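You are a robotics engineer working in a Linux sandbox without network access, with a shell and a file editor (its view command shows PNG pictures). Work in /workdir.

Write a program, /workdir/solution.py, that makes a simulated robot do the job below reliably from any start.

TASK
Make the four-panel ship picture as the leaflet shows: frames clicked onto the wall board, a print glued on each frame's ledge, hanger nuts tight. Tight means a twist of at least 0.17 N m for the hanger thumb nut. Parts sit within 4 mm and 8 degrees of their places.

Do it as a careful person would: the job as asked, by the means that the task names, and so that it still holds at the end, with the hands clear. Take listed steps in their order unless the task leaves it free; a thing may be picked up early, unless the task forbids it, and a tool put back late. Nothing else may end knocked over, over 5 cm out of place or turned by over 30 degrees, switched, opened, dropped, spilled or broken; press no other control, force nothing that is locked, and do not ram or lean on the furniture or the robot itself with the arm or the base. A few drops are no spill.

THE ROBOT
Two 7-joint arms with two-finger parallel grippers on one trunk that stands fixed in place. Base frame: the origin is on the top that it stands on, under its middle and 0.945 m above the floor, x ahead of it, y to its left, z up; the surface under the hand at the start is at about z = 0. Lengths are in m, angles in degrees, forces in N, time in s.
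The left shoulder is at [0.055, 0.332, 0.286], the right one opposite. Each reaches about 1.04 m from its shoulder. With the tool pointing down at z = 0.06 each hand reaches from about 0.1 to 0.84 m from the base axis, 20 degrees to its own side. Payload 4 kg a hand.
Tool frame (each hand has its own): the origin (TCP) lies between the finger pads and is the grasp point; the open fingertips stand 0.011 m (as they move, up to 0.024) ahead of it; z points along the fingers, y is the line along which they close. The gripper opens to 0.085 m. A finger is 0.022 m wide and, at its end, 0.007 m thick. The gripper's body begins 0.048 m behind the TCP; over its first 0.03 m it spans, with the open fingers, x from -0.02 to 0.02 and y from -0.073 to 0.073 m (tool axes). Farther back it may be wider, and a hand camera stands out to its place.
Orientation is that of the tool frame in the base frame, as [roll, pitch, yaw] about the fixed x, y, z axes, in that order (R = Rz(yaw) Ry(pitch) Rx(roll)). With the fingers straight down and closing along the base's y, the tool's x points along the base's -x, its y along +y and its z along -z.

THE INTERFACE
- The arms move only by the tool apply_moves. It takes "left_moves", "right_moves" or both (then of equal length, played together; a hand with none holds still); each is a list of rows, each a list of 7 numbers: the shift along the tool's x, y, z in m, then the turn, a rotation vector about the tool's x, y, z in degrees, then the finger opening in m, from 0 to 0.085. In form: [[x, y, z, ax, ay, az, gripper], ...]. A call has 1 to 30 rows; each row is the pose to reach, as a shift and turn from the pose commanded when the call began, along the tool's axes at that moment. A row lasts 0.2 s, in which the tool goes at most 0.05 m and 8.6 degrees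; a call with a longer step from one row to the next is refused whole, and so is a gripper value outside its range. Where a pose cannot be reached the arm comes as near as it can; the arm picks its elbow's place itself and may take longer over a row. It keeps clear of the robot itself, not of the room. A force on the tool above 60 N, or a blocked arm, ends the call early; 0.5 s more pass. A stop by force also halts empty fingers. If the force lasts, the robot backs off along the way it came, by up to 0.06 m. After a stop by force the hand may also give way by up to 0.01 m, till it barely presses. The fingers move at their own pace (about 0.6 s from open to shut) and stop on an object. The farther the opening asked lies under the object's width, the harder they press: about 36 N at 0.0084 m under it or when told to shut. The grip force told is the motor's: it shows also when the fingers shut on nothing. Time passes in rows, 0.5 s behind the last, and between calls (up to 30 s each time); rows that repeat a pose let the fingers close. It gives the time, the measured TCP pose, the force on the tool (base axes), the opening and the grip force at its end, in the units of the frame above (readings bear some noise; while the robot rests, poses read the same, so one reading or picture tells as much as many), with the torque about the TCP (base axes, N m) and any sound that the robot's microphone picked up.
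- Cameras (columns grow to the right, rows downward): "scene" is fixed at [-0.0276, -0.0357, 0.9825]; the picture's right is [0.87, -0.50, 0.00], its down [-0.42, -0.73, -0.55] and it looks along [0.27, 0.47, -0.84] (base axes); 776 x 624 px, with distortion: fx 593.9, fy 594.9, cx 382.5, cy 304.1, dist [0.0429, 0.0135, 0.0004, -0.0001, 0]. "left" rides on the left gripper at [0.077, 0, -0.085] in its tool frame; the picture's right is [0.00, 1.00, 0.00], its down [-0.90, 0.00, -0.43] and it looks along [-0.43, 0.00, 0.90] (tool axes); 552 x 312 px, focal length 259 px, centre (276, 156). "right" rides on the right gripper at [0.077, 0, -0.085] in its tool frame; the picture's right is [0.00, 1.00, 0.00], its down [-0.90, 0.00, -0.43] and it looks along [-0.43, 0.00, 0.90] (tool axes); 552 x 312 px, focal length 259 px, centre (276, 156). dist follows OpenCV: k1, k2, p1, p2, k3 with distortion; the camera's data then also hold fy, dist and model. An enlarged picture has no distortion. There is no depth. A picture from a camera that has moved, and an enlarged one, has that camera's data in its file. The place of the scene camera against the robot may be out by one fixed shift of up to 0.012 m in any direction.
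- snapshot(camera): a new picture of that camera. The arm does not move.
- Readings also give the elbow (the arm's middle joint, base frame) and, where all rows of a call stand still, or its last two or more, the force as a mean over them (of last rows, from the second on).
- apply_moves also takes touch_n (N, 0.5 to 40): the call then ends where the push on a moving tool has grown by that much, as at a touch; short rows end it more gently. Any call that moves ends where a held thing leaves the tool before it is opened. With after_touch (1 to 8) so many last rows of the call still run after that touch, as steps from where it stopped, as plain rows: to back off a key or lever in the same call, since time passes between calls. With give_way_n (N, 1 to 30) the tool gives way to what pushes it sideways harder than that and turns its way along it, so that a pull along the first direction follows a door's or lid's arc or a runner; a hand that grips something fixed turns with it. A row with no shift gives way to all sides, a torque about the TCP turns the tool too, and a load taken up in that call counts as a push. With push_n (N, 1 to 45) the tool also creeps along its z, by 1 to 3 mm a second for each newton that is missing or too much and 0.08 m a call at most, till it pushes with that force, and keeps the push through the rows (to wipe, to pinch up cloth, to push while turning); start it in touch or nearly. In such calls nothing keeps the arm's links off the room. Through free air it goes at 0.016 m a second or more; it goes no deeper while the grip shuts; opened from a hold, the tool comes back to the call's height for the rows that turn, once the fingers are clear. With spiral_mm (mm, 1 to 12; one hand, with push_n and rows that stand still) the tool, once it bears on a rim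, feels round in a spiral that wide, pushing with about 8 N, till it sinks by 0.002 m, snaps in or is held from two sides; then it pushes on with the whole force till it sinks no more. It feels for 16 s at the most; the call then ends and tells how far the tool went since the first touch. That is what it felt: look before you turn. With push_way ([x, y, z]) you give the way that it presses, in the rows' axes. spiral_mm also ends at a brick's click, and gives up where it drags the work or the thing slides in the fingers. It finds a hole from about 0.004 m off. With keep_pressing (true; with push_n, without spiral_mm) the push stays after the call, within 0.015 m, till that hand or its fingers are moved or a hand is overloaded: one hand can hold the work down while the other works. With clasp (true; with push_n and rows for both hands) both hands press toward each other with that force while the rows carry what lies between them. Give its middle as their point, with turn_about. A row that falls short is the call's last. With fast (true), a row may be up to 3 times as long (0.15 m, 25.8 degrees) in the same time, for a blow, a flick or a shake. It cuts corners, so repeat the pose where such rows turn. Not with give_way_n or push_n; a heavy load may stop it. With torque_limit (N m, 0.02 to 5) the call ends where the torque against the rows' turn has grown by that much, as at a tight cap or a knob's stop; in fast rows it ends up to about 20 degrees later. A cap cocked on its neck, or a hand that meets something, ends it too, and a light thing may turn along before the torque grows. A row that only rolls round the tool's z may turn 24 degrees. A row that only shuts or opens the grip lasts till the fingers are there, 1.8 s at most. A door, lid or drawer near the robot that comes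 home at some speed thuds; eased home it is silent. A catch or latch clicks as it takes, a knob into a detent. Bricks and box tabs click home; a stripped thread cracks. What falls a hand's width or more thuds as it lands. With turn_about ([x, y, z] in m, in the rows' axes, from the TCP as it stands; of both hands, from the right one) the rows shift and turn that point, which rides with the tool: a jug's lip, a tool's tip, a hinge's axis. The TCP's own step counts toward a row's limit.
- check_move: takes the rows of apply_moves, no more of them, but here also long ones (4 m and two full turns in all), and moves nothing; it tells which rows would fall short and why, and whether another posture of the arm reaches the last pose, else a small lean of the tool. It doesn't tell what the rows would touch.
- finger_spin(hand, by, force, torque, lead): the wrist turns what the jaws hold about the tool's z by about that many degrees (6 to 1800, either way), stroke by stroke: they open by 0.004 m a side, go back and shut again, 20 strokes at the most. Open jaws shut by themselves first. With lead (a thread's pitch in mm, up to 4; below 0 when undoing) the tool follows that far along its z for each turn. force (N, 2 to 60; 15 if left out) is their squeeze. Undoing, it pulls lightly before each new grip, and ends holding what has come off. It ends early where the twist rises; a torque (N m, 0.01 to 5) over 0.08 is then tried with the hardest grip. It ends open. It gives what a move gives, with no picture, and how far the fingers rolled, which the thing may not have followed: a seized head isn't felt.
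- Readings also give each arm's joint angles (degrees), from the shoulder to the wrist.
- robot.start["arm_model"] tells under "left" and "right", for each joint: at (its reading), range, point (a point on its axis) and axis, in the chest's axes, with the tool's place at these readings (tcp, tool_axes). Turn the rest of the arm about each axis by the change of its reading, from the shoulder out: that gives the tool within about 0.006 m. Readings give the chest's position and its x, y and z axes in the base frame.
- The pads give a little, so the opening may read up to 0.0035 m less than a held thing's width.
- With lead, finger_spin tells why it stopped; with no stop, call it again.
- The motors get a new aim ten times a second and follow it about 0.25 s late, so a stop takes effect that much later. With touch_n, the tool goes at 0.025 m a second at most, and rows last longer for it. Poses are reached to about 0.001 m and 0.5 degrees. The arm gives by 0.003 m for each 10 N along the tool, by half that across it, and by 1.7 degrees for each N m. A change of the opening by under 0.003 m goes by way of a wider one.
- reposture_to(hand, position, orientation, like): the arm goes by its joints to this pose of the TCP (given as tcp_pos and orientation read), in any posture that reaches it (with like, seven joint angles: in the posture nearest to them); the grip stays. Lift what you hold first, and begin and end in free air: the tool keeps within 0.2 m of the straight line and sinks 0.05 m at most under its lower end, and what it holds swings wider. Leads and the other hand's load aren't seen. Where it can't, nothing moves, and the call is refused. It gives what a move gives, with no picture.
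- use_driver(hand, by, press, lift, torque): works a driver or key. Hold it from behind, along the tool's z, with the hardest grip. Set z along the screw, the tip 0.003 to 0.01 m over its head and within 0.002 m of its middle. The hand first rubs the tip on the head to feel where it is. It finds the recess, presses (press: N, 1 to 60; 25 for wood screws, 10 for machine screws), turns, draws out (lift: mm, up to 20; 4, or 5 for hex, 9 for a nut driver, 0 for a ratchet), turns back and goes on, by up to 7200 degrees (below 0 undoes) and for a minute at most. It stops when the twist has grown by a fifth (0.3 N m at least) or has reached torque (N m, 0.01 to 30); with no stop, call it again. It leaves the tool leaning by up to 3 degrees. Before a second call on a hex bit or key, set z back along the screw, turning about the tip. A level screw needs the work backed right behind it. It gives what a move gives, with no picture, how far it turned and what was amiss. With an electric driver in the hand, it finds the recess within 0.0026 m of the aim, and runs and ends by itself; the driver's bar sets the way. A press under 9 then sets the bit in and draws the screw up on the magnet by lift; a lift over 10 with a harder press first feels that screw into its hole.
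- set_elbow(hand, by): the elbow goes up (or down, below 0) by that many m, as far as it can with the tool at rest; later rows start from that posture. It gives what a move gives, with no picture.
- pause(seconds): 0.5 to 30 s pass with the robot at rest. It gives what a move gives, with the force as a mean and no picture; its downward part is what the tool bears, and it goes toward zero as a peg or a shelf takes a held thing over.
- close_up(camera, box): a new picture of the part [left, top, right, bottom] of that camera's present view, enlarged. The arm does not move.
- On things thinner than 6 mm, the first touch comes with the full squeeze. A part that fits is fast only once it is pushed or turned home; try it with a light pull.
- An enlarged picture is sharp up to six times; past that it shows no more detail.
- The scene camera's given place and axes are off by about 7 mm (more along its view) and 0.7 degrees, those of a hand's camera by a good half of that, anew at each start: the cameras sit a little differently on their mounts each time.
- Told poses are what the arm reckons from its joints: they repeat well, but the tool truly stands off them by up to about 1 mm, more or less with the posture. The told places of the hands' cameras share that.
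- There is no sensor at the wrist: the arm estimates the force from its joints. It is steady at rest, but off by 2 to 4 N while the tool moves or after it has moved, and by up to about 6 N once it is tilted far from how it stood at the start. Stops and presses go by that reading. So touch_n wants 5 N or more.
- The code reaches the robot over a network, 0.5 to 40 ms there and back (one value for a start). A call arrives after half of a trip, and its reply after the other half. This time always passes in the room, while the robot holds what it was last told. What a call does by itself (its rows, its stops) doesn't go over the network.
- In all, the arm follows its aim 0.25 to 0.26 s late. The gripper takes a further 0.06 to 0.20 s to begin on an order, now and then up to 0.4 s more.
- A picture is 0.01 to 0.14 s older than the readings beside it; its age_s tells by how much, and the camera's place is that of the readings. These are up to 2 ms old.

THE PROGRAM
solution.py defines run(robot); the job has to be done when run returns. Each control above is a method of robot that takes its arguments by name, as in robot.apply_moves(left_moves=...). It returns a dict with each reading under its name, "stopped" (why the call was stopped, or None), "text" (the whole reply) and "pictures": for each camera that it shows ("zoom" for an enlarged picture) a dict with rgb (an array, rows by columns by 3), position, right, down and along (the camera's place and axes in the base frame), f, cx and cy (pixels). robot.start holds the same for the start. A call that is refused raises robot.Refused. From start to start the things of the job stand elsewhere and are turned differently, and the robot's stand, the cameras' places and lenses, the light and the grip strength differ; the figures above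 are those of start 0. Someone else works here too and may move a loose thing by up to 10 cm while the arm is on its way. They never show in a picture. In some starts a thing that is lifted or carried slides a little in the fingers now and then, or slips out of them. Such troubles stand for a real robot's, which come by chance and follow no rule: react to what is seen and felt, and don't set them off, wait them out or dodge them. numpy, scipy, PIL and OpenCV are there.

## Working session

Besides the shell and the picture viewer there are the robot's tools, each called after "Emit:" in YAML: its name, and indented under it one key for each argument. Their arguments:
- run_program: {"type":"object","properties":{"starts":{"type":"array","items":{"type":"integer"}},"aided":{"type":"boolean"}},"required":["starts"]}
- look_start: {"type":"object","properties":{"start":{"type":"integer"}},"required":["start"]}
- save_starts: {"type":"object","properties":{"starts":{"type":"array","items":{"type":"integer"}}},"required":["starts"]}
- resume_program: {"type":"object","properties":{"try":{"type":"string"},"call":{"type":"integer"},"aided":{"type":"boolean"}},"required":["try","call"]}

Start 0 reads:
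time_s: 0.0
left_tcp_pos: [0.0698, 0.6799, 0.3283]
left_orientation: [-180.0, 0.0, -179.9]
left_ft_force: [0.0, 0.0, 0.0]
left_ft_torque: [0.0, 0.0, 0.0]
left_gripper_width: 0.085
left_grip_force: 0.1
left_joint angles: [-70.0, 5.6, 20.9, 96.9, -2.0, 77.9, -88.9]
left_elbow: [0.0703, 0.373, 0.7041]
right_tcp_pos: [0.3718, 0.0573, 0.3003]
right_orientation: [179.9, 0.0, 179.9]
right_ft_force: [0.0, 0.0, 0.0]
right_ft_torque: [0.0, 0.0, 0.0]
right_gripper_width: 0.085
right_grip_force: 0.0
right_joint angles: [52.2, 26.4, 2.0, 73.3, -1.0, 80.3, 129.7]
right_elbow: [0.1791, -0.1859, 0.663]
chest position: [-0.0002, 0.0, 0.2858]
chest axes: [[1.0, -0.0004, 0.0], [0.0004, 1.0, 0.0], [0.0, 0.0, 1.0]]
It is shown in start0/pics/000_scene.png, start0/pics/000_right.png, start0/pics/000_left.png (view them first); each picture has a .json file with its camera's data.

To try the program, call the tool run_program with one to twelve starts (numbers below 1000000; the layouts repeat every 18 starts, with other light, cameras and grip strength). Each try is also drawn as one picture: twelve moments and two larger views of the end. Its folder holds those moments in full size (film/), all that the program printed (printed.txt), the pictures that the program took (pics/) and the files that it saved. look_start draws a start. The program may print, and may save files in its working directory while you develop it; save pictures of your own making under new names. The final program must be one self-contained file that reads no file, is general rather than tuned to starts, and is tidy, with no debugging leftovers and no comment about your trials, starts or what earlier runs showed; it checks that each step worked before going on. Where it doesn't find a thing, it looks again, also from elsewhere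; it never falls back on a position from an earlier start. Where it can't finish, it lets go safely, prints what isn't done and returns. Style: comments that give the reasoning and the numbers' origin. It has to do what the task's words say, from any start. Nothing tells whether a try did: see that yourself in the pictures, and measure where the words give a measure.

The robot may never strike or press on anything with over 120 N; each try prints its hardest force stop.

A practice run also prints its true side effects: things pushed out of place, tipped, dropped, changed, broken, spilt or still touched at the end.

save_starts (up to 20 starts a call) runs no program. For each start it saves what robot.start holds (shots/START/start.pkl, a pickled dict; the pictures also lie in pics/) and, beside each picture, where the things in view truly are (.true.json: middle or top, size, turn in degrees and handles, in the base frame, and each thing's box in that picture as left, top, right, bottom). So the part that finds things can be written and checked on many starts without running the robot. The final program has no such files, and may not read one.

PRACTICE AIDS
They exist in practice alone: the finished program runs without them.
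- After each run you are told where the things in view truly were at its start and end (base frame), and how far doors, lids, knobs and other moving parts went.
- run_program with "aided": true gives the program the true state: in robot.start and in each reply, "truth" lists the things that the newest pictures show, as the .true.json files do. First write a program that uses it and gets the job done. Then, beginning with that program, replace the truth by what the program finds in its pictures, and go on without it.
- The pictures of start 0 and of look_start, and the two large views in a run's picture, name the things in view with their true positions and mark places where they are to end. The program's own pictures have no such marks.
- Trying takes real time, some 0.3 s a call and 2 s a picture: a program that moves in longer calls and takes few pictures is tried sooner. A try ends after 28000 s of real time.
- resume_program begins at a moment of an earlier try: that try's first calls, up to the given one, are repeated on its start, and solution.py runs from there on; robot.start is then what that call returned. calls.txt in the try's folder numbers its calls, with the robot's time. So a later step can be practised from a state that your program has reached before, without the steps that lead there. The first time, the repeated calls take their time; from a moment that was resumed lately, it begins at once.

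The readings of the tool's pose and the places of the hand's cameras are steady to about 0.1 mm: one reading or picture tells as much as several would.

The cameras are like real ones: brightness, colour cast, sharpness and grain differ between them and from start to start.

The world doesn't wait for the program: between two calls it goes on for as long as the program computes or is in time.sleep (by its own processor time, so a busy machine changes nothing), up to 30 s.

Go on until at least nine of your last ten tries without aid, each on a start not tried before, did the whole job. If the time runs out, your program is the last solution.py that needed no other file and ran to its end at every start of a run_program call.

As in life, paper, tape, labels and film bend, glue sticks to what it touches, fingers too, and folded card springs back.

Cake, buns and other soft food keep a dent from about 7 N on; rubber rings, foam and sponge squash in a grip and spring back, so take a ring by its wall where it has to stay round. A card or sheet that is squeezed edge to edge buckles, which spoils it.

```bash
cd /workdir; ls -laR . | head -50; cat start0/pics/*.json; nproc; free -g; python3 -V; python3 -c "import cv2, scipy, numpy; print(cv2.__version__, scipy.__version__, numpy.__version__)"
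```

```text
.:
total 16
drwxr-xr-x  4 agent agent 4096 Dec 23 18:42 .
drwxr-xr-x 22 root  root  4096 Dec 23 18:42 ..
drwxr-xr-x  2 agent agent 4096 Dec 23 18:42 pics
drwxr-xr-x  3 agent agent 4096 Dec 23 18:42 start0

./pics:
total 8
drwxr-xr-x 2 agent agent 4096 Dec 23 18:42 .
drwxr-xr-x 4 agent agent 4096 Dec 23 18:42 ..

./start0:
total 12
drwxr-xr-x 3 agent agent 4096 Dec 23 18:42 .
drwxr-xr-x 4 agent agent 4096 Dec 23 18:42 ..
drwxr-xr-x 2 agent agent 4096 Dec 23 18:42 pics

./start0/pics:
total 1240
drwxr-xr-x 2 agent agent   4096 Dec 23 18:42 .
drwxr-xr-x 3 agent agent   4096 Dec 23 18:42 ..
-rw-r--r-- 1 agent agent    197 Jan  1  1970 000_left.json
-rw-r--r-- 1 agent agent 236280 Jan  1  1970 000_left.png
-rw-r--r-- 1 agent agent    194 Jan  1  1970 000_right.json
-rw-r--r-- 1 agent agent 275369 Jan  1  1970 000_right.png
-rw-r--r-- 1 agent agent    276 Jan  1  1970 000_scene.json
-rw-r--r-- 1 agent agent 729297 Jan  1  1970 000_scene.png
{"position": [-0.0075, 0.6798, 0.4131], "right": [-0.0014, 1.0, -0.0002], "down": [0.9026, 0.0014, 0.4306], "along": [0.4306, 0.0005, -0.9026], "f": 259.2, "cx": 276.0, "cy": 156.0, "age_s": 0.032}{"position": [0.2955, 0.0581, 0.3847], "right": [0.0011, 1.0, 0.0015], "down": [0.9028, -0.0016, 0.4301], "along": [0.4301, 0.0009, -0.9028], "f": 259.2, "cx": 276.0, "cy": 156.0, "age_s": 0.04}{"position": [-0.0276, -0.0357, 0.9825], "right": [0.8683, -0.4961, 0.0], "down": [-0.4154, -0.727, -0.5467], "along": [0.2712, 0.4747, -0.8373], "f": 593.9, "cx": 382.5, "cy": 304.1, "fy": 594.9, "dist": [0.0429, 0.0135, 0.0004, -0.0001, 0], "model": "radial", "age_s": 0.05}2
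               total        used        free      shared  buff/cache   available
Mem:               3           0           3           0           0           3
Swap:              0           0           0
Python 3.13.15
4.12.0 1.16.1 2.3.5
```

View /workdir/start0/pics/000_scene.png

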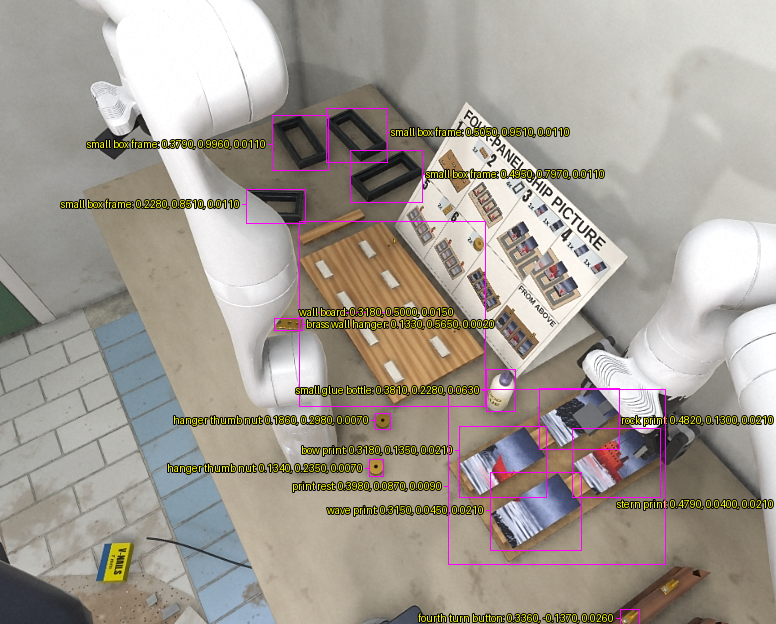

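View /workdir/start0/pics/000_right.png

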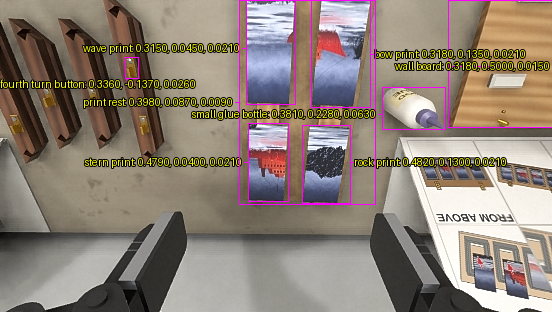

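View /workdir/start0/pics/000_left.png

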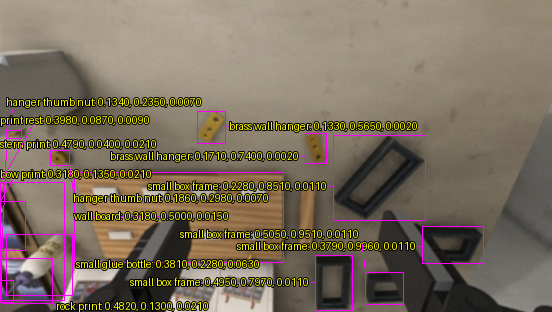

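Emit:
save_starts:
  starts: [0,1,2,3,4,5,6,7,8,9,10,11,12,13,14,15,16,17]

```text
shots/0: start.pkl, pics/000_scene.true.json, pics/000_right.true.json, pics/000_left.true.json
shots/1: start.pkl, pics/000_scene.true.json, pics/000_right.true.json, pics/000_left.true.json
shots/2: start.pkl, pics/000_scene.true.json, pics/000_right.true.json, pics/000_left.true.json
shots/3: start.pkl, pics/000_scene.true.json, pics/000_right.true.json, pics/000_left.true.json
shots/4: start.pkl, pics/000_scene.true.json, pics/000_right.true.json, pics/000_left.true.json
shots/5: start.pkl, pics/000_scene.true.json, pics/000_right.true.json, pics/000_left.true.json
shots/6: start.pkl, pics/000_scene.true.json, pics/000_right.true.json, pics/000_left.true.json
shots/7: start.pkl, pics/000_scene.true.json, pics/000_right.true.json, pics/000_left.true.json
shots/8: start.pkl, pics/000_scene.true.json, pics/000_right.true.json, pics/000_left.true.json
shots/9: start.pkl, pics/000_scene.true.json, pics/000_right.true.json, pics/000_left.true.json
shots/10: start.pkl, pics/000_scene.true.json, pics/000_right.true.json, pics/000_left.true.json
shots/11: start.pkl, pics/000_scene.true.json, pics/000_right.true.json, pics/000_left.true.json
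shots/12: start.pkl, pics/000_scene.true.json, pics/000_right.true.json, pics/000_left.true.json
shots/13: start.pkl, pics/000_scene.true.json, pics/000_right.true.json, pics/000_left.true.json
shots/14: start.pkl, pics/000_scene.true.json, pics/000_right.true.json, pics/000_left.true.json
shots/15: start.pkl, pics/000_scene.true.json, pics/000_right.true.json, pics/000_left.true.json
shots/16: start.pkl, pics/000_scene.true.json, pics/000_right.true.json, pics/000_left.true.json
shots/17: start.pkl, pics/000_scene.true.json, pics/000_right.true.json, pics/000_left.true.json
```

```bash
cd /workdir; ls -R shots | head -40; cat shots/0/pics/*scene.true.json
```

```text
shots:
0
1
10
11
12
13
14
15
16
17
2
3
4
5
6
7
8
9

shots/0:
pics
start.pkl

shots/0/pics:
000_left.json
000_left.png
000_left.true.json
000_right.json
000_right.png
000_right.true.json
000_scene.json
000_scene.png
000_scene.true.json

shots/1:
pics
start.pkl

shots/1/pics:
{"time_s": 0.0, "things": [{"name": "wall board", "centre": [0.318, 0.5, 0.015], "size": [0.37, 0.2, 0.03], "yaw": -90.0, "tilt": 0, "foot_top_z": [0.0, 0.03], "box": [299, 221, 485, 406]}, {"name": "rock print", "centre": [0.482, 0.13, 0.021], "size": [0.058, 0.133, 0.005], "yaw": -92.0, "tilt": 0, "foot_top_z": [0.018, 0.023], "box": [539, 388, 619, 449]}, {"name": "bow print", "centre": [0.318, 0.135, 0.021], "size": [0.058, 0.133, 0.005], "yaw": -92.0, "tilt": 0, "foot_top_z": [0.018, 0.023], "box": [459, 426, 546, 497]}, {"name": "stern print", "centre": [0.479, 0.04, 0.021], "size": [0.058, 0.133, 0.005], "yaw": -92.0, "tilt": 0, "foot_top_z": [0.018, 0.023], "box": [572, 428, 660, 497]}, {"name": "wave print", "centre": [0.315, 0.045, 0.021], "size": [0.058, 0.133, 0.005], "yaw": -92.0, "tilt": 0, "foot_top_z": [0.018, 0.023], "box":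 [490, 472, 581, 550]}, {"name": "brass wall hanger", "centre": [0.133, 0.565, 0.002], "size": [0.022, 0.052, 0.004], "yaw": 54.0, "tilt": 0, "foot_top_z": [0.0, 0.004], "box": [274, 318, 302, 330]}, {"name": "brass wall hanger", "centre": [0.171, 0.74, 0.002], "size": [0.022, 0.052, 0.004], "yaw": -70.0, "tilt": 0, "foot_top_z": [0.0, 0.004]}, {"name": "small box frame", "centre": [0.228, 0.851, 0.011], "size": [0.073, 0.148, 0.022], "yaw": -123.0, "tilt": 0, "foot_top_z": [0.0, 0.022], "box": [246, 189, 305, 223]}, {"name": "small box frame", "centre": [0.379, 0.996, 0.011], "size": [0.073, 0.148, 0.022], "yaw": -2.0, "tilt": 0, "foot_top_z": [0.0, 0.022], "box": [272, 115, 328, 170]}, {"name": "small box frame", "centre": [0.495, 0.797, 0.011], "size": [0.073, 0.148, 0.022], "yaw": -86.0, "tilt": 0, "foot_top_z": [0.0, 0.022], "box": [350, 150, 422, 202]}, {"name": "small box frame", "centre": [0.505, 0.951, 0.011], "size": [0.073, 0.148, 0.022], "yaw": 4.0, "tilt": 0, "foot_top_z": [0.0, 0.022], "box": [326, 108, 387, 162]}, {"name": "hanger thumb nut", "centre": [0.134, 0.235, 0.007], "size": [0.025, 0.025, 0.014], "yaw": -34.0, "tilt": 0, "foot_top_z": [0.0, 0.014], "box": [369, 459, 383, 476]}, {"name": "hanger thumb nut", "centre": [0.186, 0.298, 0.007], "size": [0.025, 0.025, 0.014], "yaw": 174.0, "tilt": 0, "foot_top_z": [0.0, 0.014], "box": [375, 413, 390, 429]}, {"name": "print rest", "centre": [0.398, 0.087, 0.009], "size": [0.17, 0.32, 0.018], "yaw": -92.0, "tilt": 0, "foot_top_z": [0.0, 0.018], "box": [448, 389, 665, 564]}, {"name": "small glue bottle", "centre": [0.381, 0.228, 0.063], "size": [0.038, 0.038, 0.125], "yaw": -95.0, "tilt": 0, "foot_top_z": [0.0, 0.125], "box": [486, 369, 515, 411]}, {"name": "fourth turn button", "centre": [0.336, -0.137, 0.026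], "handles": [[0.339, -0.137, 0.03]], "moves": "turns", "axis": [0.0, 0.0, 1.0], "pivot": [0.325, -0.137, 0.023], "now": 0.0, "shut_open": [0.0, 110.0], "box": [620, 609, 639, 627]}]}
```

```bash
cd /workdir; cat > solution.py <<'EOF'
import numpy as np
def run(robot):
    print({k:(type(v)) for k,v in robot.start.items()})
    print(robot.start['text'])
    print(robot.start['arm_model'])
    print(dir(robot))
    for box in ([390,90,640,390],[400,100,530,230],[480,160,630,310],[400,190,520,320],[450,250,580,380],[290,200,490,410],[440,380,670,570],[260,100,430,230]):
        r=robot.close_up(camera='scene',box=box)
        print(r['text']); print({k:v for k,v in r['pictures']['zoom'].items() if k!='rgb'}, r['pictures']['zoom']['rgb'].shape)
EOF
python3 - <<'EOF'
import pickle,json
for s in range(18):
    t=json.load(open(f'/workdir/shots/{s}/pics/000_scene.true.json'))
    d=pickle.load(open(f'/workdir/shots/{s}/start.pkl','rb'))
    print('---',s,d['left_tcp_pos'],d['right_tcp_pos'],d['pictures']['scene']['position'])
    seen=set()
    for cam in ('scene','left','right'):
      for x in json.load(open(f'/workdir/shots/{s}/pics/000_{cam}.true.json'))['things']:
        k=(x['name'],tuple(x['centre']))
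        if k in seen: continue
        seen.add(k)
        print('  ',x['name'],x['centre'],x.get('size'),x.get('yaw'),x.get('tilt'))
EOF
```

```text
--- 0 [0.0698, 0.6799, 0.3283] [0.3718, 0.0573, 0.3003] [-0.0276 -0.0357  0.9825]
   wall board [0.318, 0.5, 0.015] [0.37, 0.2, 0.03] -90.0 0
   rock print [0.482, 0.13, 0.021] [0.058, 0.133, 0.005] -92.0 0
   bow print [0.318, 0.135, 0.021] [0.058, 0.133, 0.005] -92.0 0
   stern print [0.479, 0.04, 0.021] [0.058, 0.133, 0.005] -92.0 0
   wave print [0.315, 0.045, 0.021] [0.058, 0.133, 0.005] -92.0 0
   brass wall hanger [0.133, 0.565, 0.002] [0.022, 0.052, 0.004] 54.0 0
   brass wall hanger [0.171, 0.74, 0.002] [0.022, 0.052, 0.004] -70.0 0
   small box frame [0.228, 0.851, 0.011] [0.073, 0.148, 0.022] -123.0 0
   small box frame [0.379, 0.996, 0.011] [0.073, 0.148, 0.022] -2.0 0
   small box frame [0.495, 0.797, 0.011] [0.073, 0.148, 0.022] -86.0 0
   small box frame [0.505, 0.951, 0.011] [0.073, 0.148, 0.022] 4.0 0
   hanger thumb nut [0.134, 0.235, 0.007] [0.025, 0.025, 0.014] -34.0 0
   hanger thumb nut [0.186, 0.298, 0.007] [0.025, 0.025, 0.014] 174.0 0
   print rest [0.398, 0.087, 0.009] [0.17, 0.32, 0.018] -92.0 0
   small glue bottle [0.381, 0.228, 0.063] [0.038, 0.038, 0.125] -95.0 0
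   fourth turn button [0.336, -0.137, 0.026] None None None
--- 1 [0.4403, 0.6102, 0.2776] [0.3748, 0.0314, 0.275] [-0.0539  1.2909  0.6525]
   wall board [0.309, 0.459, 0.015] [0.37, 0.2, 0.03] -89.0 0
   rock print [0.395, 0.125, 0.021] [0.058, 0.133, 0.005] -93.0 0
   bow print [0.231, 0.134, 0.021] [0.058, 0.133, 0.005] -93.0 0
   stern print [0.39, 0.035, 0.021] [0.058, 0.133, 0.005] -93.0 0
   wave print [0.226, 0.044, 0.021] [0.058, 0.133, 0.005] -93.0 0
   brass wall hanger [0.068, 0.732, 0.002] [0.022, 0.052, 0.004] 105.0 0
   brass wall hanger [0.347, 0.691, 0.012] [0.022, 0.052, 0.004] 125.0 0
   small box frame [0.28, 0.767, 0.011] [0.073, 0.148, 0.022] -88.0 0
   small box frame [0.182, 0.932, 0.011] [0.073, 0.148, 0.022] -27.0 0
   small box frame [0.494, 0.778, 0.011] [0.073, 0.148, 0.022] -88.0 0
   small box frame [0.497, 0.914, 0.011] [0.073, 0.148, 0.022] -100.0 0
   hanger thumb nut [0.239, 0.216, 0.007] [0.025, 0.025, 0.014] -174.0 0
   hanger thumb nut [0.136, 0.243, 0.007] [0.025, 0.025, 0.014] -21.0 0
   ship picture leaflet [0.534, 0.44, 0.133] [0.42, 0.193, 0.265] -92.0 0
   print rest [0.31, 0.084, 0.009] [0.17, 0.32, 0.018] -93.0 0
   small glue bottle [0.375, 0.217, 0.063] [0.038, 0.038, 0.125] -88.0 0
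--- 2 [0.0648, 0.8012, 0.2807] [0.3729, 0.0438, 0.2924] [-0.533   1.2871  0.424 ]
   wall board [0.32, 0.504, 0.015] [0.37, 0.2, 0.03] -90.0 0
   rock print [0.418, 0.19, 0.021] [0.058, 0.133, 0.005] -90.0 0
   bow print [0.254, 0.189, 0.021] [0.058, 0.133, 0.005] -90.0 0
   stern print [0.419, 0.1, 0.021] [0.058, 0.133, 0.005] -90.0 0
   wave print [0.255, 0.099, 0.021] [0.058, 0.133, 0.005] -90.0 0
   brass wall hanger [0.149, 0.482, 0.002] [0.022, 0.052, 0.004] -67.0 0
   brass wall hanger [0.096, 0.55, 0.002] [0.022, 0.052, 0.004] 156.0 0
   small box frame [0.279, 0.84, 0.011] [0.073, 0.148, 0.022] -86.0 0
   small box frame [0.354, 1.006, 0.011] [0.073, 0.148, 0.022] 179.0 0
   small box frame [0.509, 0.813, 0.011] [0.073, 0.148, 0.022] -116.0 0
   small box frame [0.499, 0.992, 0.011] [0.073, 0.148, 0.022] 136.0 0
   hanger thumb nut [0.153, 0.398, 0.007] [0.025, 0.025, 0.014] 135.0 0
   hanger thumb nut [0.141, 0.035, 0.007] [0.025, 0.025, 0.014] -109.0 0
   print rest [0.336, 0.144, 0.009] [0.17, 0.32, 0.018] -90.0 0
   fourth turn button [0.336, -0.137, 0.026] None None None
   fifth turn button [0.415, -0.137, 0.026] None None None
--- 3 [0.0617, 0.6753, 0.3309] [0.3757, 0.017, 0.3032] [-0.1302  1.2032  0.9688]
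   wall board [0.318, 0.5, 0.015] [0.37, 0.2, 0.03] -90.0 0
   rock print [0.457, 0.175, 0.021] [0.058, 0.133, 0.005] -90.0 0
   bow print [0.293, 0.175, 0.021] [0.058, 0.133, 0.005] -90.0 0
   stern print [0.457, 0.085, 0.021] [0.058, 0.133, 0.005] -90.0 0
   wave print [0.293, 0.085, 0.021] [0.058, 0.133, 0.005] -90.0 0
   brass wall hanger [0.165, 0.423, 0.002] [0.022, 0.052, 0.004] 51.0 0
   brass wall hanger [0.104, 0.593, 0.002] [0.022, 0.052, 0.004] 149.0 0
   small box frame [0.264, 0.807, 0.011] [0.073, 0.148, 0.022] -87.0 0
   small box frame [0.306, 0.961, 0.011] [0.073, 0.148, 0.022] 26.0 0
   small box frame [0.507, 0.838, 0.011] [0.073, 0.148, 0.022] -86.0 0
   small box frame [0.488, 1.007, 0.011] [0.073, 0.148, 0.022] 15.0 0
   hanger thumb nut [0.34, -0.017, 0.007] [0.025, 0.025, 0.014] 88.0 0
   hanger thumb nut [0.427, 0.263, 0.007] [0.025, 0.025, 0.014] 22.0 0
   print rest [0.375, 0.13, 0.009] [0.17, 0.32, 0.018] -90.0 0
   fifth turn button [0.415, -0.137, 0.026] None None None
   fourth turn button [0.336, -0.137, 0.026] None None None
--- 4 [0.4187, 0.5317, 0.2807] [0.3693, 0.0713, 0.3338] [-0.3453  1.2481  0.6701]
   wall board [0.268, 0.5, 0.015] [0.37, 0.2, 0.03] -90.0 0
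   rock print [0.395, 0.146, 0.021] [0.058, 0.133, 0.005] -87.0 0
   bow print [0.232, 0.139, 0.021] [0.058, 0.133, 0.005] -87.0 0
   stern print [0.399, 0.057, 0.021] [0.058, 0.133, 0.005] -87.0 0
   wave print [0.236, 0.049, 0.021] [0.058, 0.133, 0.005] -87.0 0
   brass wall hanger [0.107, 0.683, 0.002] [0.022, 0.052, 0.004] 120.0 0
   brass wall hanger [0.1, 0.978, 0.002] [0.022, 0.052, 0.004] -106.0 0
   small box frame [0.058, 0.783, 0.011] [0.073, 0.148, 0.022] -86.0 0
   small box frame [0.149, 0.884, 0.011] [0.073, 0.148, 0.022] -91.0 0
   small box frame [0.416, 0.806, 0.011] [0.073, 0.148, 0.022] 85.0 0
   small box frame [0.372, 0.947, 0.011] [0.073, 0.148, 0.022] -113.0 0
   hanger thumb nut [0.05, 0.476, 0.007] [0.025, 0.025, 0.014] -96.0 0
   hanger thumb nut [0.234, 0.254, 0.007] [0.025, 0.025, 0.014] -53.0 0
   ship picture leaflet [0.491, 0.495, 0.133] [0.42, 0.193, 0.265] -90.0 0
   print rest [0.315, 0.098, 0.009] [0.17, 0.32, 0.018] -87.0 0
   small glue bottle [0.346, 0.243, 0.063] [0.038, 0.038, 0.125] -98.0 0
--- 5 [0.0622, 0.6765, 0.3164] [0.3748, 0.0325, 0.2686] [-0.2149  1.3324  1.2631]
   wall board [0.318, 0.5, 0.015] [0.37, 0.2, 0.03] -90.0 0
   rock print [0.414, 0.189, 0.021] [0.058, 0.133, 0.005] -90.0 0
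   bow print [0.25, 0.189, 0.021] [0.058, 0.133, 0.005] -90.0 0
   stern print [0.414, 0.099, 0.021] [0.058, 0.133, 0.005] -90.0 0
   wave print [0.25, 0.099, 0.021] [0.058, 0.133, 0.005] -90.0 0
   brass wall hanger [0.317, 0.858, 0.002] [0.022, 0.052, 0.004] 71.0 0
   brass wall hanger [0.104, 0.662, 0.002] [0.022, 0.052, 0.004] 129.0 0
   small box frame [0.198, 0.834, 0.011] [0.073, 0.148, 0.022] -90.0 0
   small box frame [0.239, 1.005, 0.011] [0.073, 0.148, 0.022] 81.0 0
   small box frame [0.49, 0.823, 0.011] [0.073, 0.148, 0.022] -113.0 0
   small box frame [0.442, 0.982, 0.011] [0.073, 0.148, 0.022] 136.0 0
   hanger thumb nut [0.453, 0.004, 0.007] [0.025, 0.025, 0.014] 114.0 0
   hanger thumb nut [0.17, 0.345, 0.007] [0.025, 0.025, 0.014] -127.0 0
   print rest [0.332, 0.144, 0.009] [0.17, 0.32, 0.018] -90.0 0
   fourth turn button [0.336, -0.137, 0.026] None None None
   fifth turn button [0.415, -0.137, 0.026] None None None
--- 6 [0.0649, 0.8021, 0.3076] [0.3716, 0.0601, 0.3429] [-0.0542 -0.1751  0.7994]
   wall board [0.18, 0.545, 0.015] [0.37, 0.2, 0.03] -180.0 0
   rock print [0.34, 0.162, 0.021] [0.058, 0.133, 0.005] -95.0 0
   bow print [0.176, 0.176, 0.021] [0.058, 0.133, 0.005] -95.0 0
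   stern print [0.332, 0.072, 0.021] [0.058, 0.133, 0.005] -95.0 0
   wave print [0.169, 0.086, 0.021] [0.058, 0.133, 0.005] -95.0 0
   brass wall hanger [0.176, 0.692, 0.012] [0.022, 0.052, 0.004] 99.0 0
   brass wall hanger [0.238, 0.786, 0.002] [0.022, 0.052, 0.004] -102.0 0
   small box frame [0.097, 0.794, 0.011] [0.073, 0.148, 0.022] -92.0 0
   small box frame [0.182, 0.967, 0.011] [0.073, 0.148, 0.022] -173.0 0
   small box frame [0.438, 0.826, 0.011] [0.073, 0.148, 0.022] -84.0 0
   small box frame [0.326, 0.986, 0.011] [0.073, 0.148, 0.022] 154.0 0
   hanger thumb nut [0.209, 0.382, 0.007] [0.025, 0.025, 0.014] 50.0 0
   hanger thumb nut [0.259, 0.295, 0.007] [0.025, 0.025, 0.014] -168.0 0
   print rest [0.254, 0.124, 0.009] [0.17, 0.32, 0.018] -95.0 0
   hanger rest [0.243, 0.71, 0.005] [0.15, 0.024, 0.01] 11.0 0
   fifth turn button [0.365, -0.137, 0.026] None None None
--- 7 [0.169, 0.6626, 0.3437] [0.3748, 0.0343, 0.3464] [-0.4649  1.271   0.5691]
   wall board [0.298, 0.486, 0.015] [0.37, 0.2, 0.03] 89.0 0
   rock print [0.481, 0.169, 0.021] [0.058, 0.133, 0.005] -90.0 0
   bow print [0.317, 0.17, 0.021] [0.058, 0.133, 0.005] -90.0 0
   stern print [0.481, 0.079, 0.021] [0.058, 0.133, 0.005] -90.0 0
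   wave print [0.317, 0.08, 0.021] [0.058, 0.133, 0.005] -90.0 0
   brass wall hanger [0.161, 0.737, 0.002] [0.022, 0.052, 0.004] -17.0 0
   brass wall hanger [0.133, 0.614, 0.002] [0.022, 0.052, 0.004] -26.0 0
   small box frame [0.28, 0.817, 0.011] [0.073, 0.148, 0.022] -88.0 0
   small box frame [0.102, 0.915, 0.011] [0.073, 0.148, 0.022] -111.0 0
   small box frame [0.47, 0.848, 0.011] [0.073, 0.148, 0.022] -82.0 0
   small box frame [0.442, 1.011, 0.011] [0.073, 0.148, 0.022] -125.0 0
   hanger thumb nut [0.281, 0.249, 0.007] [0.025, 0.025, 0.014] -11.0 0
   print rest [0.399, 0.124, 0.009] [0.17, 0.32, 0.018] -90.0 0
   fourth turn button [0.336, -0.137, 0.026] None None None
   fifth turn button [0.415, -0.137, 0.026] None None None
   small glue bottle [0.343, 0.247, 0.063] [0.038, 0.038, 0.125] -99.0 0
--- 8 [0.4526, 0.4773, 0.2912] [0.4513, 0.0862, 0.2517] [-0.2466  1.2054  0.7248]
   wall board [0.268, 0.45, 0.015] [0.37, 0.2, 0.03] -90.0 0
   rock print [0.422, 0.139, 0.021] [0.058, 0.133, 0.005] -89.0 0
   bow print [0.258, 0.136, 0.021] [0.058, 0.133, 0.005] -89.0 0
   stern print [0.424, 0.049, 0.021] [0.058, 0.133, 0.005] -89.0 0
   wave print [0.26, 0.046, 0.021] [0.058, 0.133, 0.005] -89.0 0
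   brass wall hanger [0.034, 0.64, 0.002] [0.022, 0.052, 0.004] -179.0 0
   brass wall hanger [0.375, 0.692, 0.002] [0.022, 0.052, 0.004] 67.0 0
   small box frame [0.236, 0.757, 0.011] [0.073, 0.148, 0.022] -97.0 0
   small box frame [0.17, 0.955, 0.011] [0.073, 0.148, 0.022] -136.0 0
   small box frame [0.42, 0.769, 0.011] [0.073, 0.148, 0.022] -90.0 0
   small box frame [0.368, 0.891, 0.011] [0.073, 0.148, 0.022] 65.0 0
   hanger thumb nut [0.106, 0.426, 0.007] [0.025, 0.025, 0.014] 14.0 0
   hanger thumb nut [0.453, -0.064, 0.007] [0.025, 0.025, 0.014] 114.0 0
   ship picture leaflet [0.489, 0.45, 0.133] [0.42, 0.193, 0.265] -90.0 0
   print rest [0.341, 0.092, 0.009] [0.17, 0.32, 0.018] -89.0 0
   small glue bottle [0.317, 0.218, 0.063] [0.038, 0.038, 0.125] -93.0 0
--- 9 [0.2058, 0.7817, 0.2603] [0.3751, 0.0284, 0.2668] [-0.0198 -0.2601  0.6566]
   wall board [0.323, 0.512, 0.015] [0.37, 0.2, 0.03] -89.0 0
   rock print [0.445, 0.135, 0.021] [0.058, 0.133, 0.005] -97.0 0
   bow print [0.282, 0.154, 0.021] [0.058, 0.133, 0.005] -97.0 0
   stern print [0.435, 0.046, 0.021] [0.058, 0.133, 0.005] -97.0 0
   wave print [0.272, 0.065, 0.021] [0.058, 0.133, 0.005] -97.0 0
   brass wall hanger [0.161, 0.573, 0.002] [0.022, 0.052, 0.004] 50.0 0
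   brass wall hanger [0.352, 0.737, 0.012] [0.022, 0.052, 0.004] 80.0 0
   small box frame [0.267, 0.864, 0.011] [0.073, 0.148, 0.022] -81.0 0
   small box frame [0.234, 1.014, 0.011] [0.073, 0.148, 0.022] 54.0 0
   small box frame [0.469, 0.812, 0.011] [0.073, 0.148, 0.022] -94.0 0
   small box frame [0.451, 0.965, 0.011] [0.073, 0.148, 0.022] -163.0 0
   hanger thumb nut [0.189, 0.362, 0.007] [0.025, 0.025, 0.014] 3.0 0
   hanger thumb nut [0.238, 0.259, 0.007] [0.025, 0.025, 0.014] -108.0 0
   print rest [0.359, 0.1, 0.009] [0.17, 0.32, 0.018] -97.0 0
   hanger rest [0.345, 0.732, 0.005] [0.15, 0.024, 0.01] 2.0 0
   fourth turn button [0.336, -0.137, 0.026] None None None
--- 10 [0.0648, 0.8016, 0.2461] [0.3711, 0.0656, 0.2566] [-0.0445 -0.2398  0.8999]
   wall board [0.315, 0.436, 0.015] [0.37, 0.2, 0.03] -89.0 0
   rock print [0.425, 0.13, 0.021] [0.058, 0.133, 0.005] -88.0 0
   bow print [0.261, 0.126, 0.021] [0.058, 0.133, 0.005] -88.0 0
   stern print [0.427, 0.04, 0.021] [0.058, 0.133, 0.005] -88.0 0
   wave print [0.263, 0.036, 0.021] [0.058, 0.133, 0.005] -88.0 0
   brass wall hanger [0.079, 0.658, 0.002] [0.022, 0.052, 0.004] -86.0 0
   brass wall hanger [0.36, 0.679, 0.012] [0.022, 0.052, 0.004] 27.0 0
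   small box frame [0.224, 0.753, 0.011] [0.073, 0.148, 0.022] -90.0 0
   small box frame [0.266, 0.9, 0.011] [0.073, 0.148, 0.022] -106.0 0
   small box frame [0.402, 0.786, 0.011] [0.073, 0.148, 0.022] -90.0 0
   small box frame [0.451, 0.951, 0.011] [0.073, 0.148, 0.022] 79.0 0
   hanger thumb nut [0.143, 0.408, 0.007] [0.025, 0.025, 0.014] -8.0 0
   hanger thumb nut [0.43, -0.085, 0.007] [0.025, 0.025, 0.014] 77.0 0
   print rest [0.344, 0.083, 0.009] [0.17, 0.32, 0.018] -88.0 0
   small glue bottle [0.37, 0.21, 0.063] [0.038, 0.038, 0.125] -100.0 0
   fourth turn button [0.336, -0.187, 0.026] None None None
--- 11 [0.0623, 0.6763, 0.3421] [0.3695, 0.0716, 0.3467] [-0.0631  1.3562  0.7863]
   wall board [0.222, 0.515, 0.015] [0.37, 0.2, 0.03] 1.0 0
   rock print [0.429, 0.165, 0.021] [0.058, 0.133, 0.005] -91.0 0
   bow print [0.265, 0.168, 0.021] [0.058, 0.133, 0.005] -91.0 0
   stern print [0.427, 0.075, 0.021] [0.058, 0.133, 0.005] -91.0 0
   wave print [0.263, 0.078, 0.021] [0.058, 0.133, 0.005] -91.0 0
   brass wall hanger [0.224, 0.731, 0.008] [0.022, 0.052, 0.004] -77.0 12
   brass wall hanger [0.182, 0.673, 0.002] [0.022, 0.052, 0.004] 114.0 0
   small box frame [0.241, 0.814, 0.011] [0.073, 0.148, 0.022] 77.0 0
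   small box frame [0.242, 0.98, 0.011] [0.073, 0.148, 0.022] 103.0 0
   small box frame [0.452, 0.819, 0.011] [0.073, 0.148, 0.022] -97.0 0
   small box frame [0.486, 0.982, 0.011] [0.073, 0.148, 0.022] 40.0 0
   hanger thumb nut [0.362, 0.34, 0.007] [0.025, 0.025, 0.014] -137.0 0
   hanger thumb nut [0.361, -0.053, 0.007] [0.025, 0.025, 0.014] -164.0 0
   print rest [0.346, 0.122, 0.009] [0.17, 0.32, 0.018] -91.0 0
   small glue bottle [0.294, 0.283, 0.063] [0.038, 0.038, 0.125] -82.0 0
   fourth turn button [0.336, -0.137, 0.026] None None None
--- 12 [0.543, -0.0188, 0.3169] [0.4472, -0.4594, 0.3222] [-0.1155  0.073   1.1429]
   wall board [0.213, -0.089, 0.015] [0.37, 0.2, 0.03] -85.0 0
   rock print [0.453, -0.419, 0.021] [0.058, 0.133, 0.005] -90.0 0
   bow print [0.289, -0.42, 0.021] [0.058, 0.133, 0.005] -90.0 0
   stern print [0.453, -0.509, 0.021] [0.058, 0.133, 0.005] -90.0 0
   wave print [0.289, -0.51, 0.021] [0.058, 0.133, 0.005] -90.0 0
   brass wall hanger [0.289, 0.282, 0.002] [0.022, 0.052, 0.004] 90.0 0
   brass wall hanger [0.336, 0.135, 0.012] [0.022, 0.052, 0.004] -92.0 0
   small box frame [0.123, 0.172, 0.011] [0.073, 0.148, 0.022] -99.0 0
   small box frame [0.207, 0.36, 0.011] [0.073, 0.148, 0.022] -80.0 0
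   small box frame [0.43, 0.215, 0.011] [0.073, 0.148, 0.022] -83.0 0
   small box frame [0.492, 0.357, 0.011] [0.073, 0.148, 0.022] -1.0 0
   hanger thumb nut [0.052, -0.252, 0.007] [0.025, 0.025, 0.014] -155.0 0
   hanger thumb nut [0.472, -0.599, 0.007] [0.025, 0.025, 0.014] 156.0 0
   ship picture leaflet [0.533, -0.113, 0.133] [0.42, 0.193, 0.265] -87.0 0
   print rest [0.371, -0.464, 0.009] [0.17, 0.32, 0.018] -90.0 0
   small glue bottle [0.368, -0.218, 0.063] [0.038, 0.038, 0.125] -82.0 0
--- 13 [0.0628, 0.6773, 0.3116] [0.3757, 0.0203, 0.3429] [-0.3746  1.3453  1.1581]
   wall board [0.321, 0.496, 0.015] [0.37, 0.2, 0.03] -90.0 0
   rock print [0.477, 0.115, 0.021] [0.058, 0.133, 0.005] -101.0 0
   bow print [0.316, 0.147, 0.021] [0.058, 0.133, 0.005] -101.0 0
   stern print [0.459, 0.027, 0.021] [0.058, 0.133, 0.005] -101.0 0
   wave print [0.299, 0.059, 0.021] [0.058, 0.133, 0.005] -101.0 0
   brass wall hanger [0.14, 0.516, 0.002] [0.022, 0.052, 0.004] -140.0 0
   brass wall hanger [0.069, 0.68, 0.002] [0.022, 0.052, 0.004] -79.0 0
   small box frame [0.212, 0.834, 0.011] [0.073, 0.148, 0.022] -107.0 0
   small box frame [0.232, 0.991, 0.011] [0.073, 0.148, 0.022] 135.0 0
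   small box frame [0.509, 0.818, 0.011] [0.073, 0.148, 0.022] -54.0 0
   small box frame [0.421, 1.004, 0.011] [0.073, 0.148, 0.022] -97.0 0
   hanger thumb nut [0.145, 0.456, 0.007] [0.025, 0.025, 0.014] -80.0 0
   hanger thumb nut [0.422, 0.243, 0.007] [0.025, 0.025, 0.014] 77.0 0
   print rest [0.388, 0.087, 0.009] [0.17, 0.32, 0.018] -101.0 0
   fifth turn button [0.415, -0.137, 0.026] None None None
   fourth turn button [0.336, -0.137, 0.026] None None None
--- 14 [0.4725, 0.5062, 0.2491] [0.3749, 0.0254, 0.3094] [-0.1156 -0.2109  0.9959]
   wall board [0.324, 0.198, 0.015] [0.37, 0.2, 0.03] -91.0 0
   rock print [0.416, -0.173, 0.021] [0.058, 0.133, 0.005] -86.0 0
   bow print [0.252, -0.184, 0.021] [0.058, 0.133, 0.005] -86.0 0
   stern print [0.422, -0.262, 0.021] [0.058, 0.133, 0.005] -86.0 0
   wave print [0.258, -0.274, 0.021] [0.058, 0.133, 0.005] -86.0 0
   brass wall hanger [0.151, 0.414, 0.002] [0.022, 0.052, 0.004] -6.0 0
   brass wall hanger [0.318, 0.441, 0.012] [0.022, 0.052, 0.004] -91.0 0
   small box frame [0.28, 0.517, 0.011] [0.073, 0.148, 0.022] -88.0 0
   small box frame [0.224, 0.682, 0.011] [0.073, 0.148, 0.022] -52.0 0
   small box frame [0.472, 0.537, 0.011] [0.073, 0.148, 0.022] -90.0 0
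   small box frame [0.414, 0.703, 0.011] [0.073, 0.148, 0.022] -21.0 0
   hanger thumb nut [0.203, -0.034, 0.007] [0.025, 0.025, 0.014] 120.0 0
   hanger thumb nut [0.093, 0.1, 0.007] [0.025, 0.025, 0.014] -35.0 0
   small glue bottle [0.418, -0.06, 0.063] [0.038, 0.038, 0.125] -85.0 0
   hanger rest [0.275, 0.442, 0.005] [0.15, 0.024, 0.01] -1.0 0
   ship picture leaflet [0.541, 0.207, 0.133] [0.42, 0.193, 0.265] -90.0 0
--- 15 [0.4467, 0.5474, 0.2807] [0.3711, 0.0621, 0.2186] [-0.3507  1.2791  0.763 ]
   wall board [0.317, 0.49, 0.015] [0.37, 0.2, 0.03] -91.0 0
   rock print [0.457, 0.175, 0.021] [0.058, 0.133, 0.005] -90.0 0
   bow print [0.293, 0.175, 0.021] [0.058, 0.133, 0.005] -90.0 0
   stern print [0.457, 0.085, 0.021] [0.058, 0.133, 0.005] -90.0 0
   wave print [0.293, 0.085, 0.021] [0.058, 0.133, 0.005] -90.0 0
   brass wall hanger [0.117, 0.559, 0.002] [0.022, 0.052, 0.004] -161.0 0
   brass wall hanger [0.096, 0.632, 0.002] [0.022, 0.052, 0.004] -23.0 0
   small box frame [0.215, 0.83, 0.011] [0.073, 0.148, 0.022] -78.0 0
   small box frame [0.277, 0.984, 0.011] [0.073, 0.148, 0.022] -12.0 0
   small box frame [0.456, 0.814, 0.011] [0.073, 0.148, 0.022] -93.0 0
   small box frame [0.474, 0.993, 0.011] [0.073, 0.148, 0.022] -164.0 0
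   hanger thumb nut [0.156, 0.358, 0.007] [0.025, 0.025, 0.014] -106.0 0
   hanger thumb nut [0.458, 0.002, 0.007] [0.025, 0.025, 0.014] -66.0 0
   ship picture leaflet [0.543, 0.523, 0.133] [0.42, 0.193, 0.265] -90.0 0
   print rest [0.375, 0.13, 0.009] [0.17, 0.32, 0.018] -90.0 0
   small glue bottle [0.341, 0.262, 0.063] [0.038, 0.038, 0.125] -83.0 0
--- 16 [0.0652, 0.8019, 0.2989] [0.3711, 0.0594, 0.3208] [-0.0546  1.413   0.5201]
   wall board [0.318, 0.5, 0.015] [0.37, 0.2, 0.03] -90.0 0
   rock print [0.401, 0.14, 0.021] [0.058, 0.133, 0.005] -78.0 0
   bow print [0.24, 0.107, 0.021] [0.058, 0.133, 0.005] -78.0 0
   stern print [0.419, 0.052, 0.021] [0.058, 0.133, 0.005] -78.0 0
   wave print [0.258, 0.019, 0.021] [0.058, 0.133, 0.005] -78.0 0
   brass wall hanger [0.083, 0.526, 0.002] [0.022, 0.052, 0.004] -88.0 0
   brass wall hanger [0.258, 0.971, 0.002] [0.022, 0.052, 0.004] -63.0 0
   small box frame [0.25, 0.801, 0.011] [0.073, 0.148, 0.022] -90.0 0
   small box frame [0.121, 0.953, 0.011] [0.073, 0.148, 0.022] 35.0 0
   small box frame [0.503, 0.769, 0.011] [0.073, 0.148, 0.022] -90.0 0
   small box frame [0.48, 0.965, 0.011] [0.073, 0.148, 0.022] -77.0 0
   hanger thumb nut [0.165, 0.507, 0.007] [0.025, 0.025, 0.014] 147.0 0
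   hanger thumb nut [0.156, 0.274, 0.007] [0.025, 0.025, 0.014] -165.0 0
   print rest [0.329, 0.08, 0.009] [0.17, 0.32, 0.018] -78.0 0
   small glue bottle [0.349, 0.252, 0.063] [0.038, 0.038, 0.125] -111.0 0
   fourth turn button [0.336, -0.137, 0.026] None None None
--- 17 [0.46, 0.4753, 0.2881] [0.3755, 0.0217, 0.2489] [-0.2623  1.1555  0.9224]
   wall board [0.318, 0.5, 0.015] [0.37, 0.2, 0.03] -90.0 0
   rock print [0.482, 0.117, 0.021] [0.058, 0.133, 0.005] -107.0 0
   bow print [0.325, 0.164, 0.021] [0.058, 0.133, 0.005] -107.0 0
   stern print [0.456, 0.031, 0.021] [0.058, 0.133, 0.005] -107.0 0
   wave print [0.299, 0.078, 0.021] [0.058, 0.133, 0.005] -107.0 0
   brass wall hanger [0.188, 0.738, 0.002] [0.022, 0.052, 0.004] -72.0 0
   brass wall hanger [0.145, 0.636, 0.002] [0.022, 0.052, 0.004] -163.0 0
   small box frame [0.262, 0.818, 0.011] [0.073, 0.148, 0.022] -90.0 0
   small box frame [0.282, 0.978, 0.011] [0.073, 0.148, 0.022] 139.0 0
   small box frame [0.431, 0.818, 0.011] [0.073, 0.148, 0.022] -92.0 0
   small box frame [0.499, 0.995, 0.011] [0.073, 0.148, 0.022] 134.0 0
   hanger thumb nut [0.133, 0.51, 0.007] [0.025, 0.025, 0.014] 102.0 0
   hanger thumb nut [0.18, 0.537, 0.007] [0.025, 0.025, 0.014] 136.0 0
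   ship picture leaflet [0.539, 0.5, 0.133] [0.42, 0.193, 0.265] -90.0 0
   print rest [0.391, 0.098, 0.009] [0.17, 0.32, 0.018] -107.0 0
   fifth turn button [0.415, -0.137, 0.026] None None None
```

Emit:
run_program:
  starts: [0]
  aided: true

```text
start 0: the program ran to its end; ended at 0 s after 8 calls; force stops 0; side effects: none; picture: runs/002_start0/film.png
truly, at the start (base frame, m): wall board middle [0.318, 0.5, 0.015], turned -90.0 degrees; rock print middle [0.482, 0.13, 0.021], turned -92.0 degrees; bow print middle [0.318, 0.135, 0.021], turned -92.0 degrees; stern print middle [0.479, 0.04, 0.021], turned -92.0 degrees; wave print middle [0.315, 0.045, 0.021], turned -92.0 degrees; brass wall hanger middle [0.133, 0.565, 0.002], turned 54.0 degrees; brass wall hanger middle [0.171, 0.74, 0.002], turned -70.0 degrees; small box frame middle [0.228, 0.851, 0.011], turned -123.0 degrees; small box frame middle [0.379, 0.996, 0.011], turned -2.0 degrees; small box frame middle [0.495, 0.797, 0.011], turned -86.0 degrees; small box frame middle [0.505, 0.951, 0.011], turned 4.0 degrees; hanger thumb nut middle [0.134, 0.235, 0.007], turned -34.0 degrees; hanger thumb nut middle [0.186, 0.298, 0.007], turned 174.0 degrees; print rest middle [0.398, 0.087, 0.009], turned -92.0 degrees; small glue bottle middle [0.381, 0.228, 0.063], turned -95.0 degrees; fourth turn button middle [0.336, -0.137, 0.026], turned to 0.0 degrees (shut 0.0, open 110.0)
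truly, at the end (base frame, m): wall board middle [0.318, 0.5, 0.015], turned -90.0 degrees; rock print middle [0.482, 0.13, 0.021], turned -92.0 degrees; bow print middle [0.318, 0.135, 0.021], turned -92.0 degrees; stern print middle [0.479, 0.04, 0.021], turned -92.0 degrees; wave print middle [0.315, 0.045, 0.021], turned -92.0 degrees; brass wall hanger middle [0.133, 0.565, 0.002], turned 54.0 degrees; brass wall hanger middle [0.171, 0.74, 0.002], turned -70.0 degrees; small box frame middle [0.228, 0.851, 0.011], turned -123.0 degrees; small box frame middle [0.379, 0.996, 0.011], turned -2.0 degrees; small box frame middle [0.495, 0.797, 0.011], turned -86.0 degrees; small box frame middle [0.505, 0.951, 0.011], turned 4.0 degrees; hanger thumb nut middle [0.134, 0.235, 0.007], turned -34.0 degrees; hanger thumb nut middle [0.186, 0.298, 0.007], turned 174.0 degrees; print rest middle [0.398, 0.087, 0.009], turned -92.0 degrees; small glue bottle middle [0.381, 0.228, 0.063], turned -95.0 degrees; fourth turn button middle [0.336, -0.137, 0.026], turned to 0.0 degrees (shut 0.0, open 110.0)
truly, parts that move: fourth turn button turns from 0 (shut) to 110 (open) degrees: 0 at the start, 0 to 0 on the way, 0 at the end
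', '__sizeof__', '__static_attributes__', '__str__', '__subclasshook__', '__weakref__', '_answer', '_n', 'start']
2.11 times; it has an f, cx and cy of its own
{'position': array([-0.0276, -0.0357,  0.9825]), 'right': array([ 0.8683, -0.4961,  0.    ]), 'down': array([-0.4154, -0.727 , -0.5467]), 'along': array([ 0.2712,  0.4747, -0.8373]), 'f': 1251.5, 'cx': 111.1, 'cy': 447.9, 'age_s': 0.023} (628, 776, 3)
4.87 times; it has an f, cx and cy of its own
{'position': array([-0.0276, -0.0357,  0.9825]), 'right': array([ 0.8683, -0.4961,  0.    ]), 'down': array([-0.4154, -0.727 , -0.5467]), 'along': array([ 0.2712,  0.4747, -0.8373]), 'f': 2893.2, 'cx': -12.7, 'cy': 987.9, 'age_s': 0.053} (628, 776, 3)
4.21 times; it has an f, cx and cy of its own
{'position': array([-0.0276, -0.0357,  0.9825]), 'right': array([ 0.8683, -0.4961,  0.    ]), 'down': array([-0.4154, -0.727 , -0.5467]), 'along': array([ 0.2712,  0.4747, -0.8373]), 'f': 2501.6, 'cx': -334.0, 'cy': 603.8, 'age_s': 0.04} (628, 776, 3)
4.85 times; it has an f, cx and cy of its own
{'position': array([-0.0276, -0.0357,  0.9825]), 'right': array([ 0.8683, -0.4961,  0.    ]), 'down': array([-0.4154, -0.727 , -0.5467]), 'along': array([ 0.2712,  0.4747, -0.8373]), 'f': 2878.7, 'cx': 12.9, 'cy': 551.4, 'age_s': 0.026} (628, 776, 3)
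4.85 times; it has an f, cx and cy of its own
{'position': array([-0.0276, -0.0357,  0.9825]), 'right': array([ 0.8683, -0.4961,  0.    ]), 'down': array([-0.4154, -0.727 , -0.5467]), 'along': array([ 0.2712,  0.4747, -0.8373]), 'f': 2878.7, 'cx': -251.8, 'cy': 261.6, 'age_s': 0.046} (628, 776, 3)
3.00 times; it has an f, cx and cy of its own
{'position': array([-0.0276, -0.0357,  0.9825]), 'right': array([ 0.8683, -0.4961,  0.    ]), 'down': array([-0.4154, -0.727 , -0.5467]), 'along': array([ 0.2712,  0.4747, -0.8373]), 'f': 1782.7, 'cx': 365.4, 'cy': 311.5, 'age_s': 0.033} (628, 776, 3)
3.34 times; it has an f, cx and cy of its own
{'position': array([-0.0276, -0.0357,  0.9825]), 'right': array([ 0.8683, -0.4961,  0.    ]), 'down': array([-0.4154, -0.727 , -0.5467]), 'along': array([ 0.2712,  0.4747, -0.8373]), 'f': 1984.9, 'cx': -182.3, 'cy': -250.2, 'age_s': 0.053} (628, 776, 3)
4.57 times; it has an f, cx and cy of its own
{'position': array([-0.0276, -0.0357,  0.9825]), 'right': array([ 0.8683, -0.4961,  0.    ]), 'down': array([-0.4154, -0.727 , -0.5467]), 'along': array([ 0.2712,  0.4747, -0.8373]), 'f': 2716.6, 'cx': 558.9, 'cy': 946.6, 'age_s': 0.039} (628, 776, 3)
```

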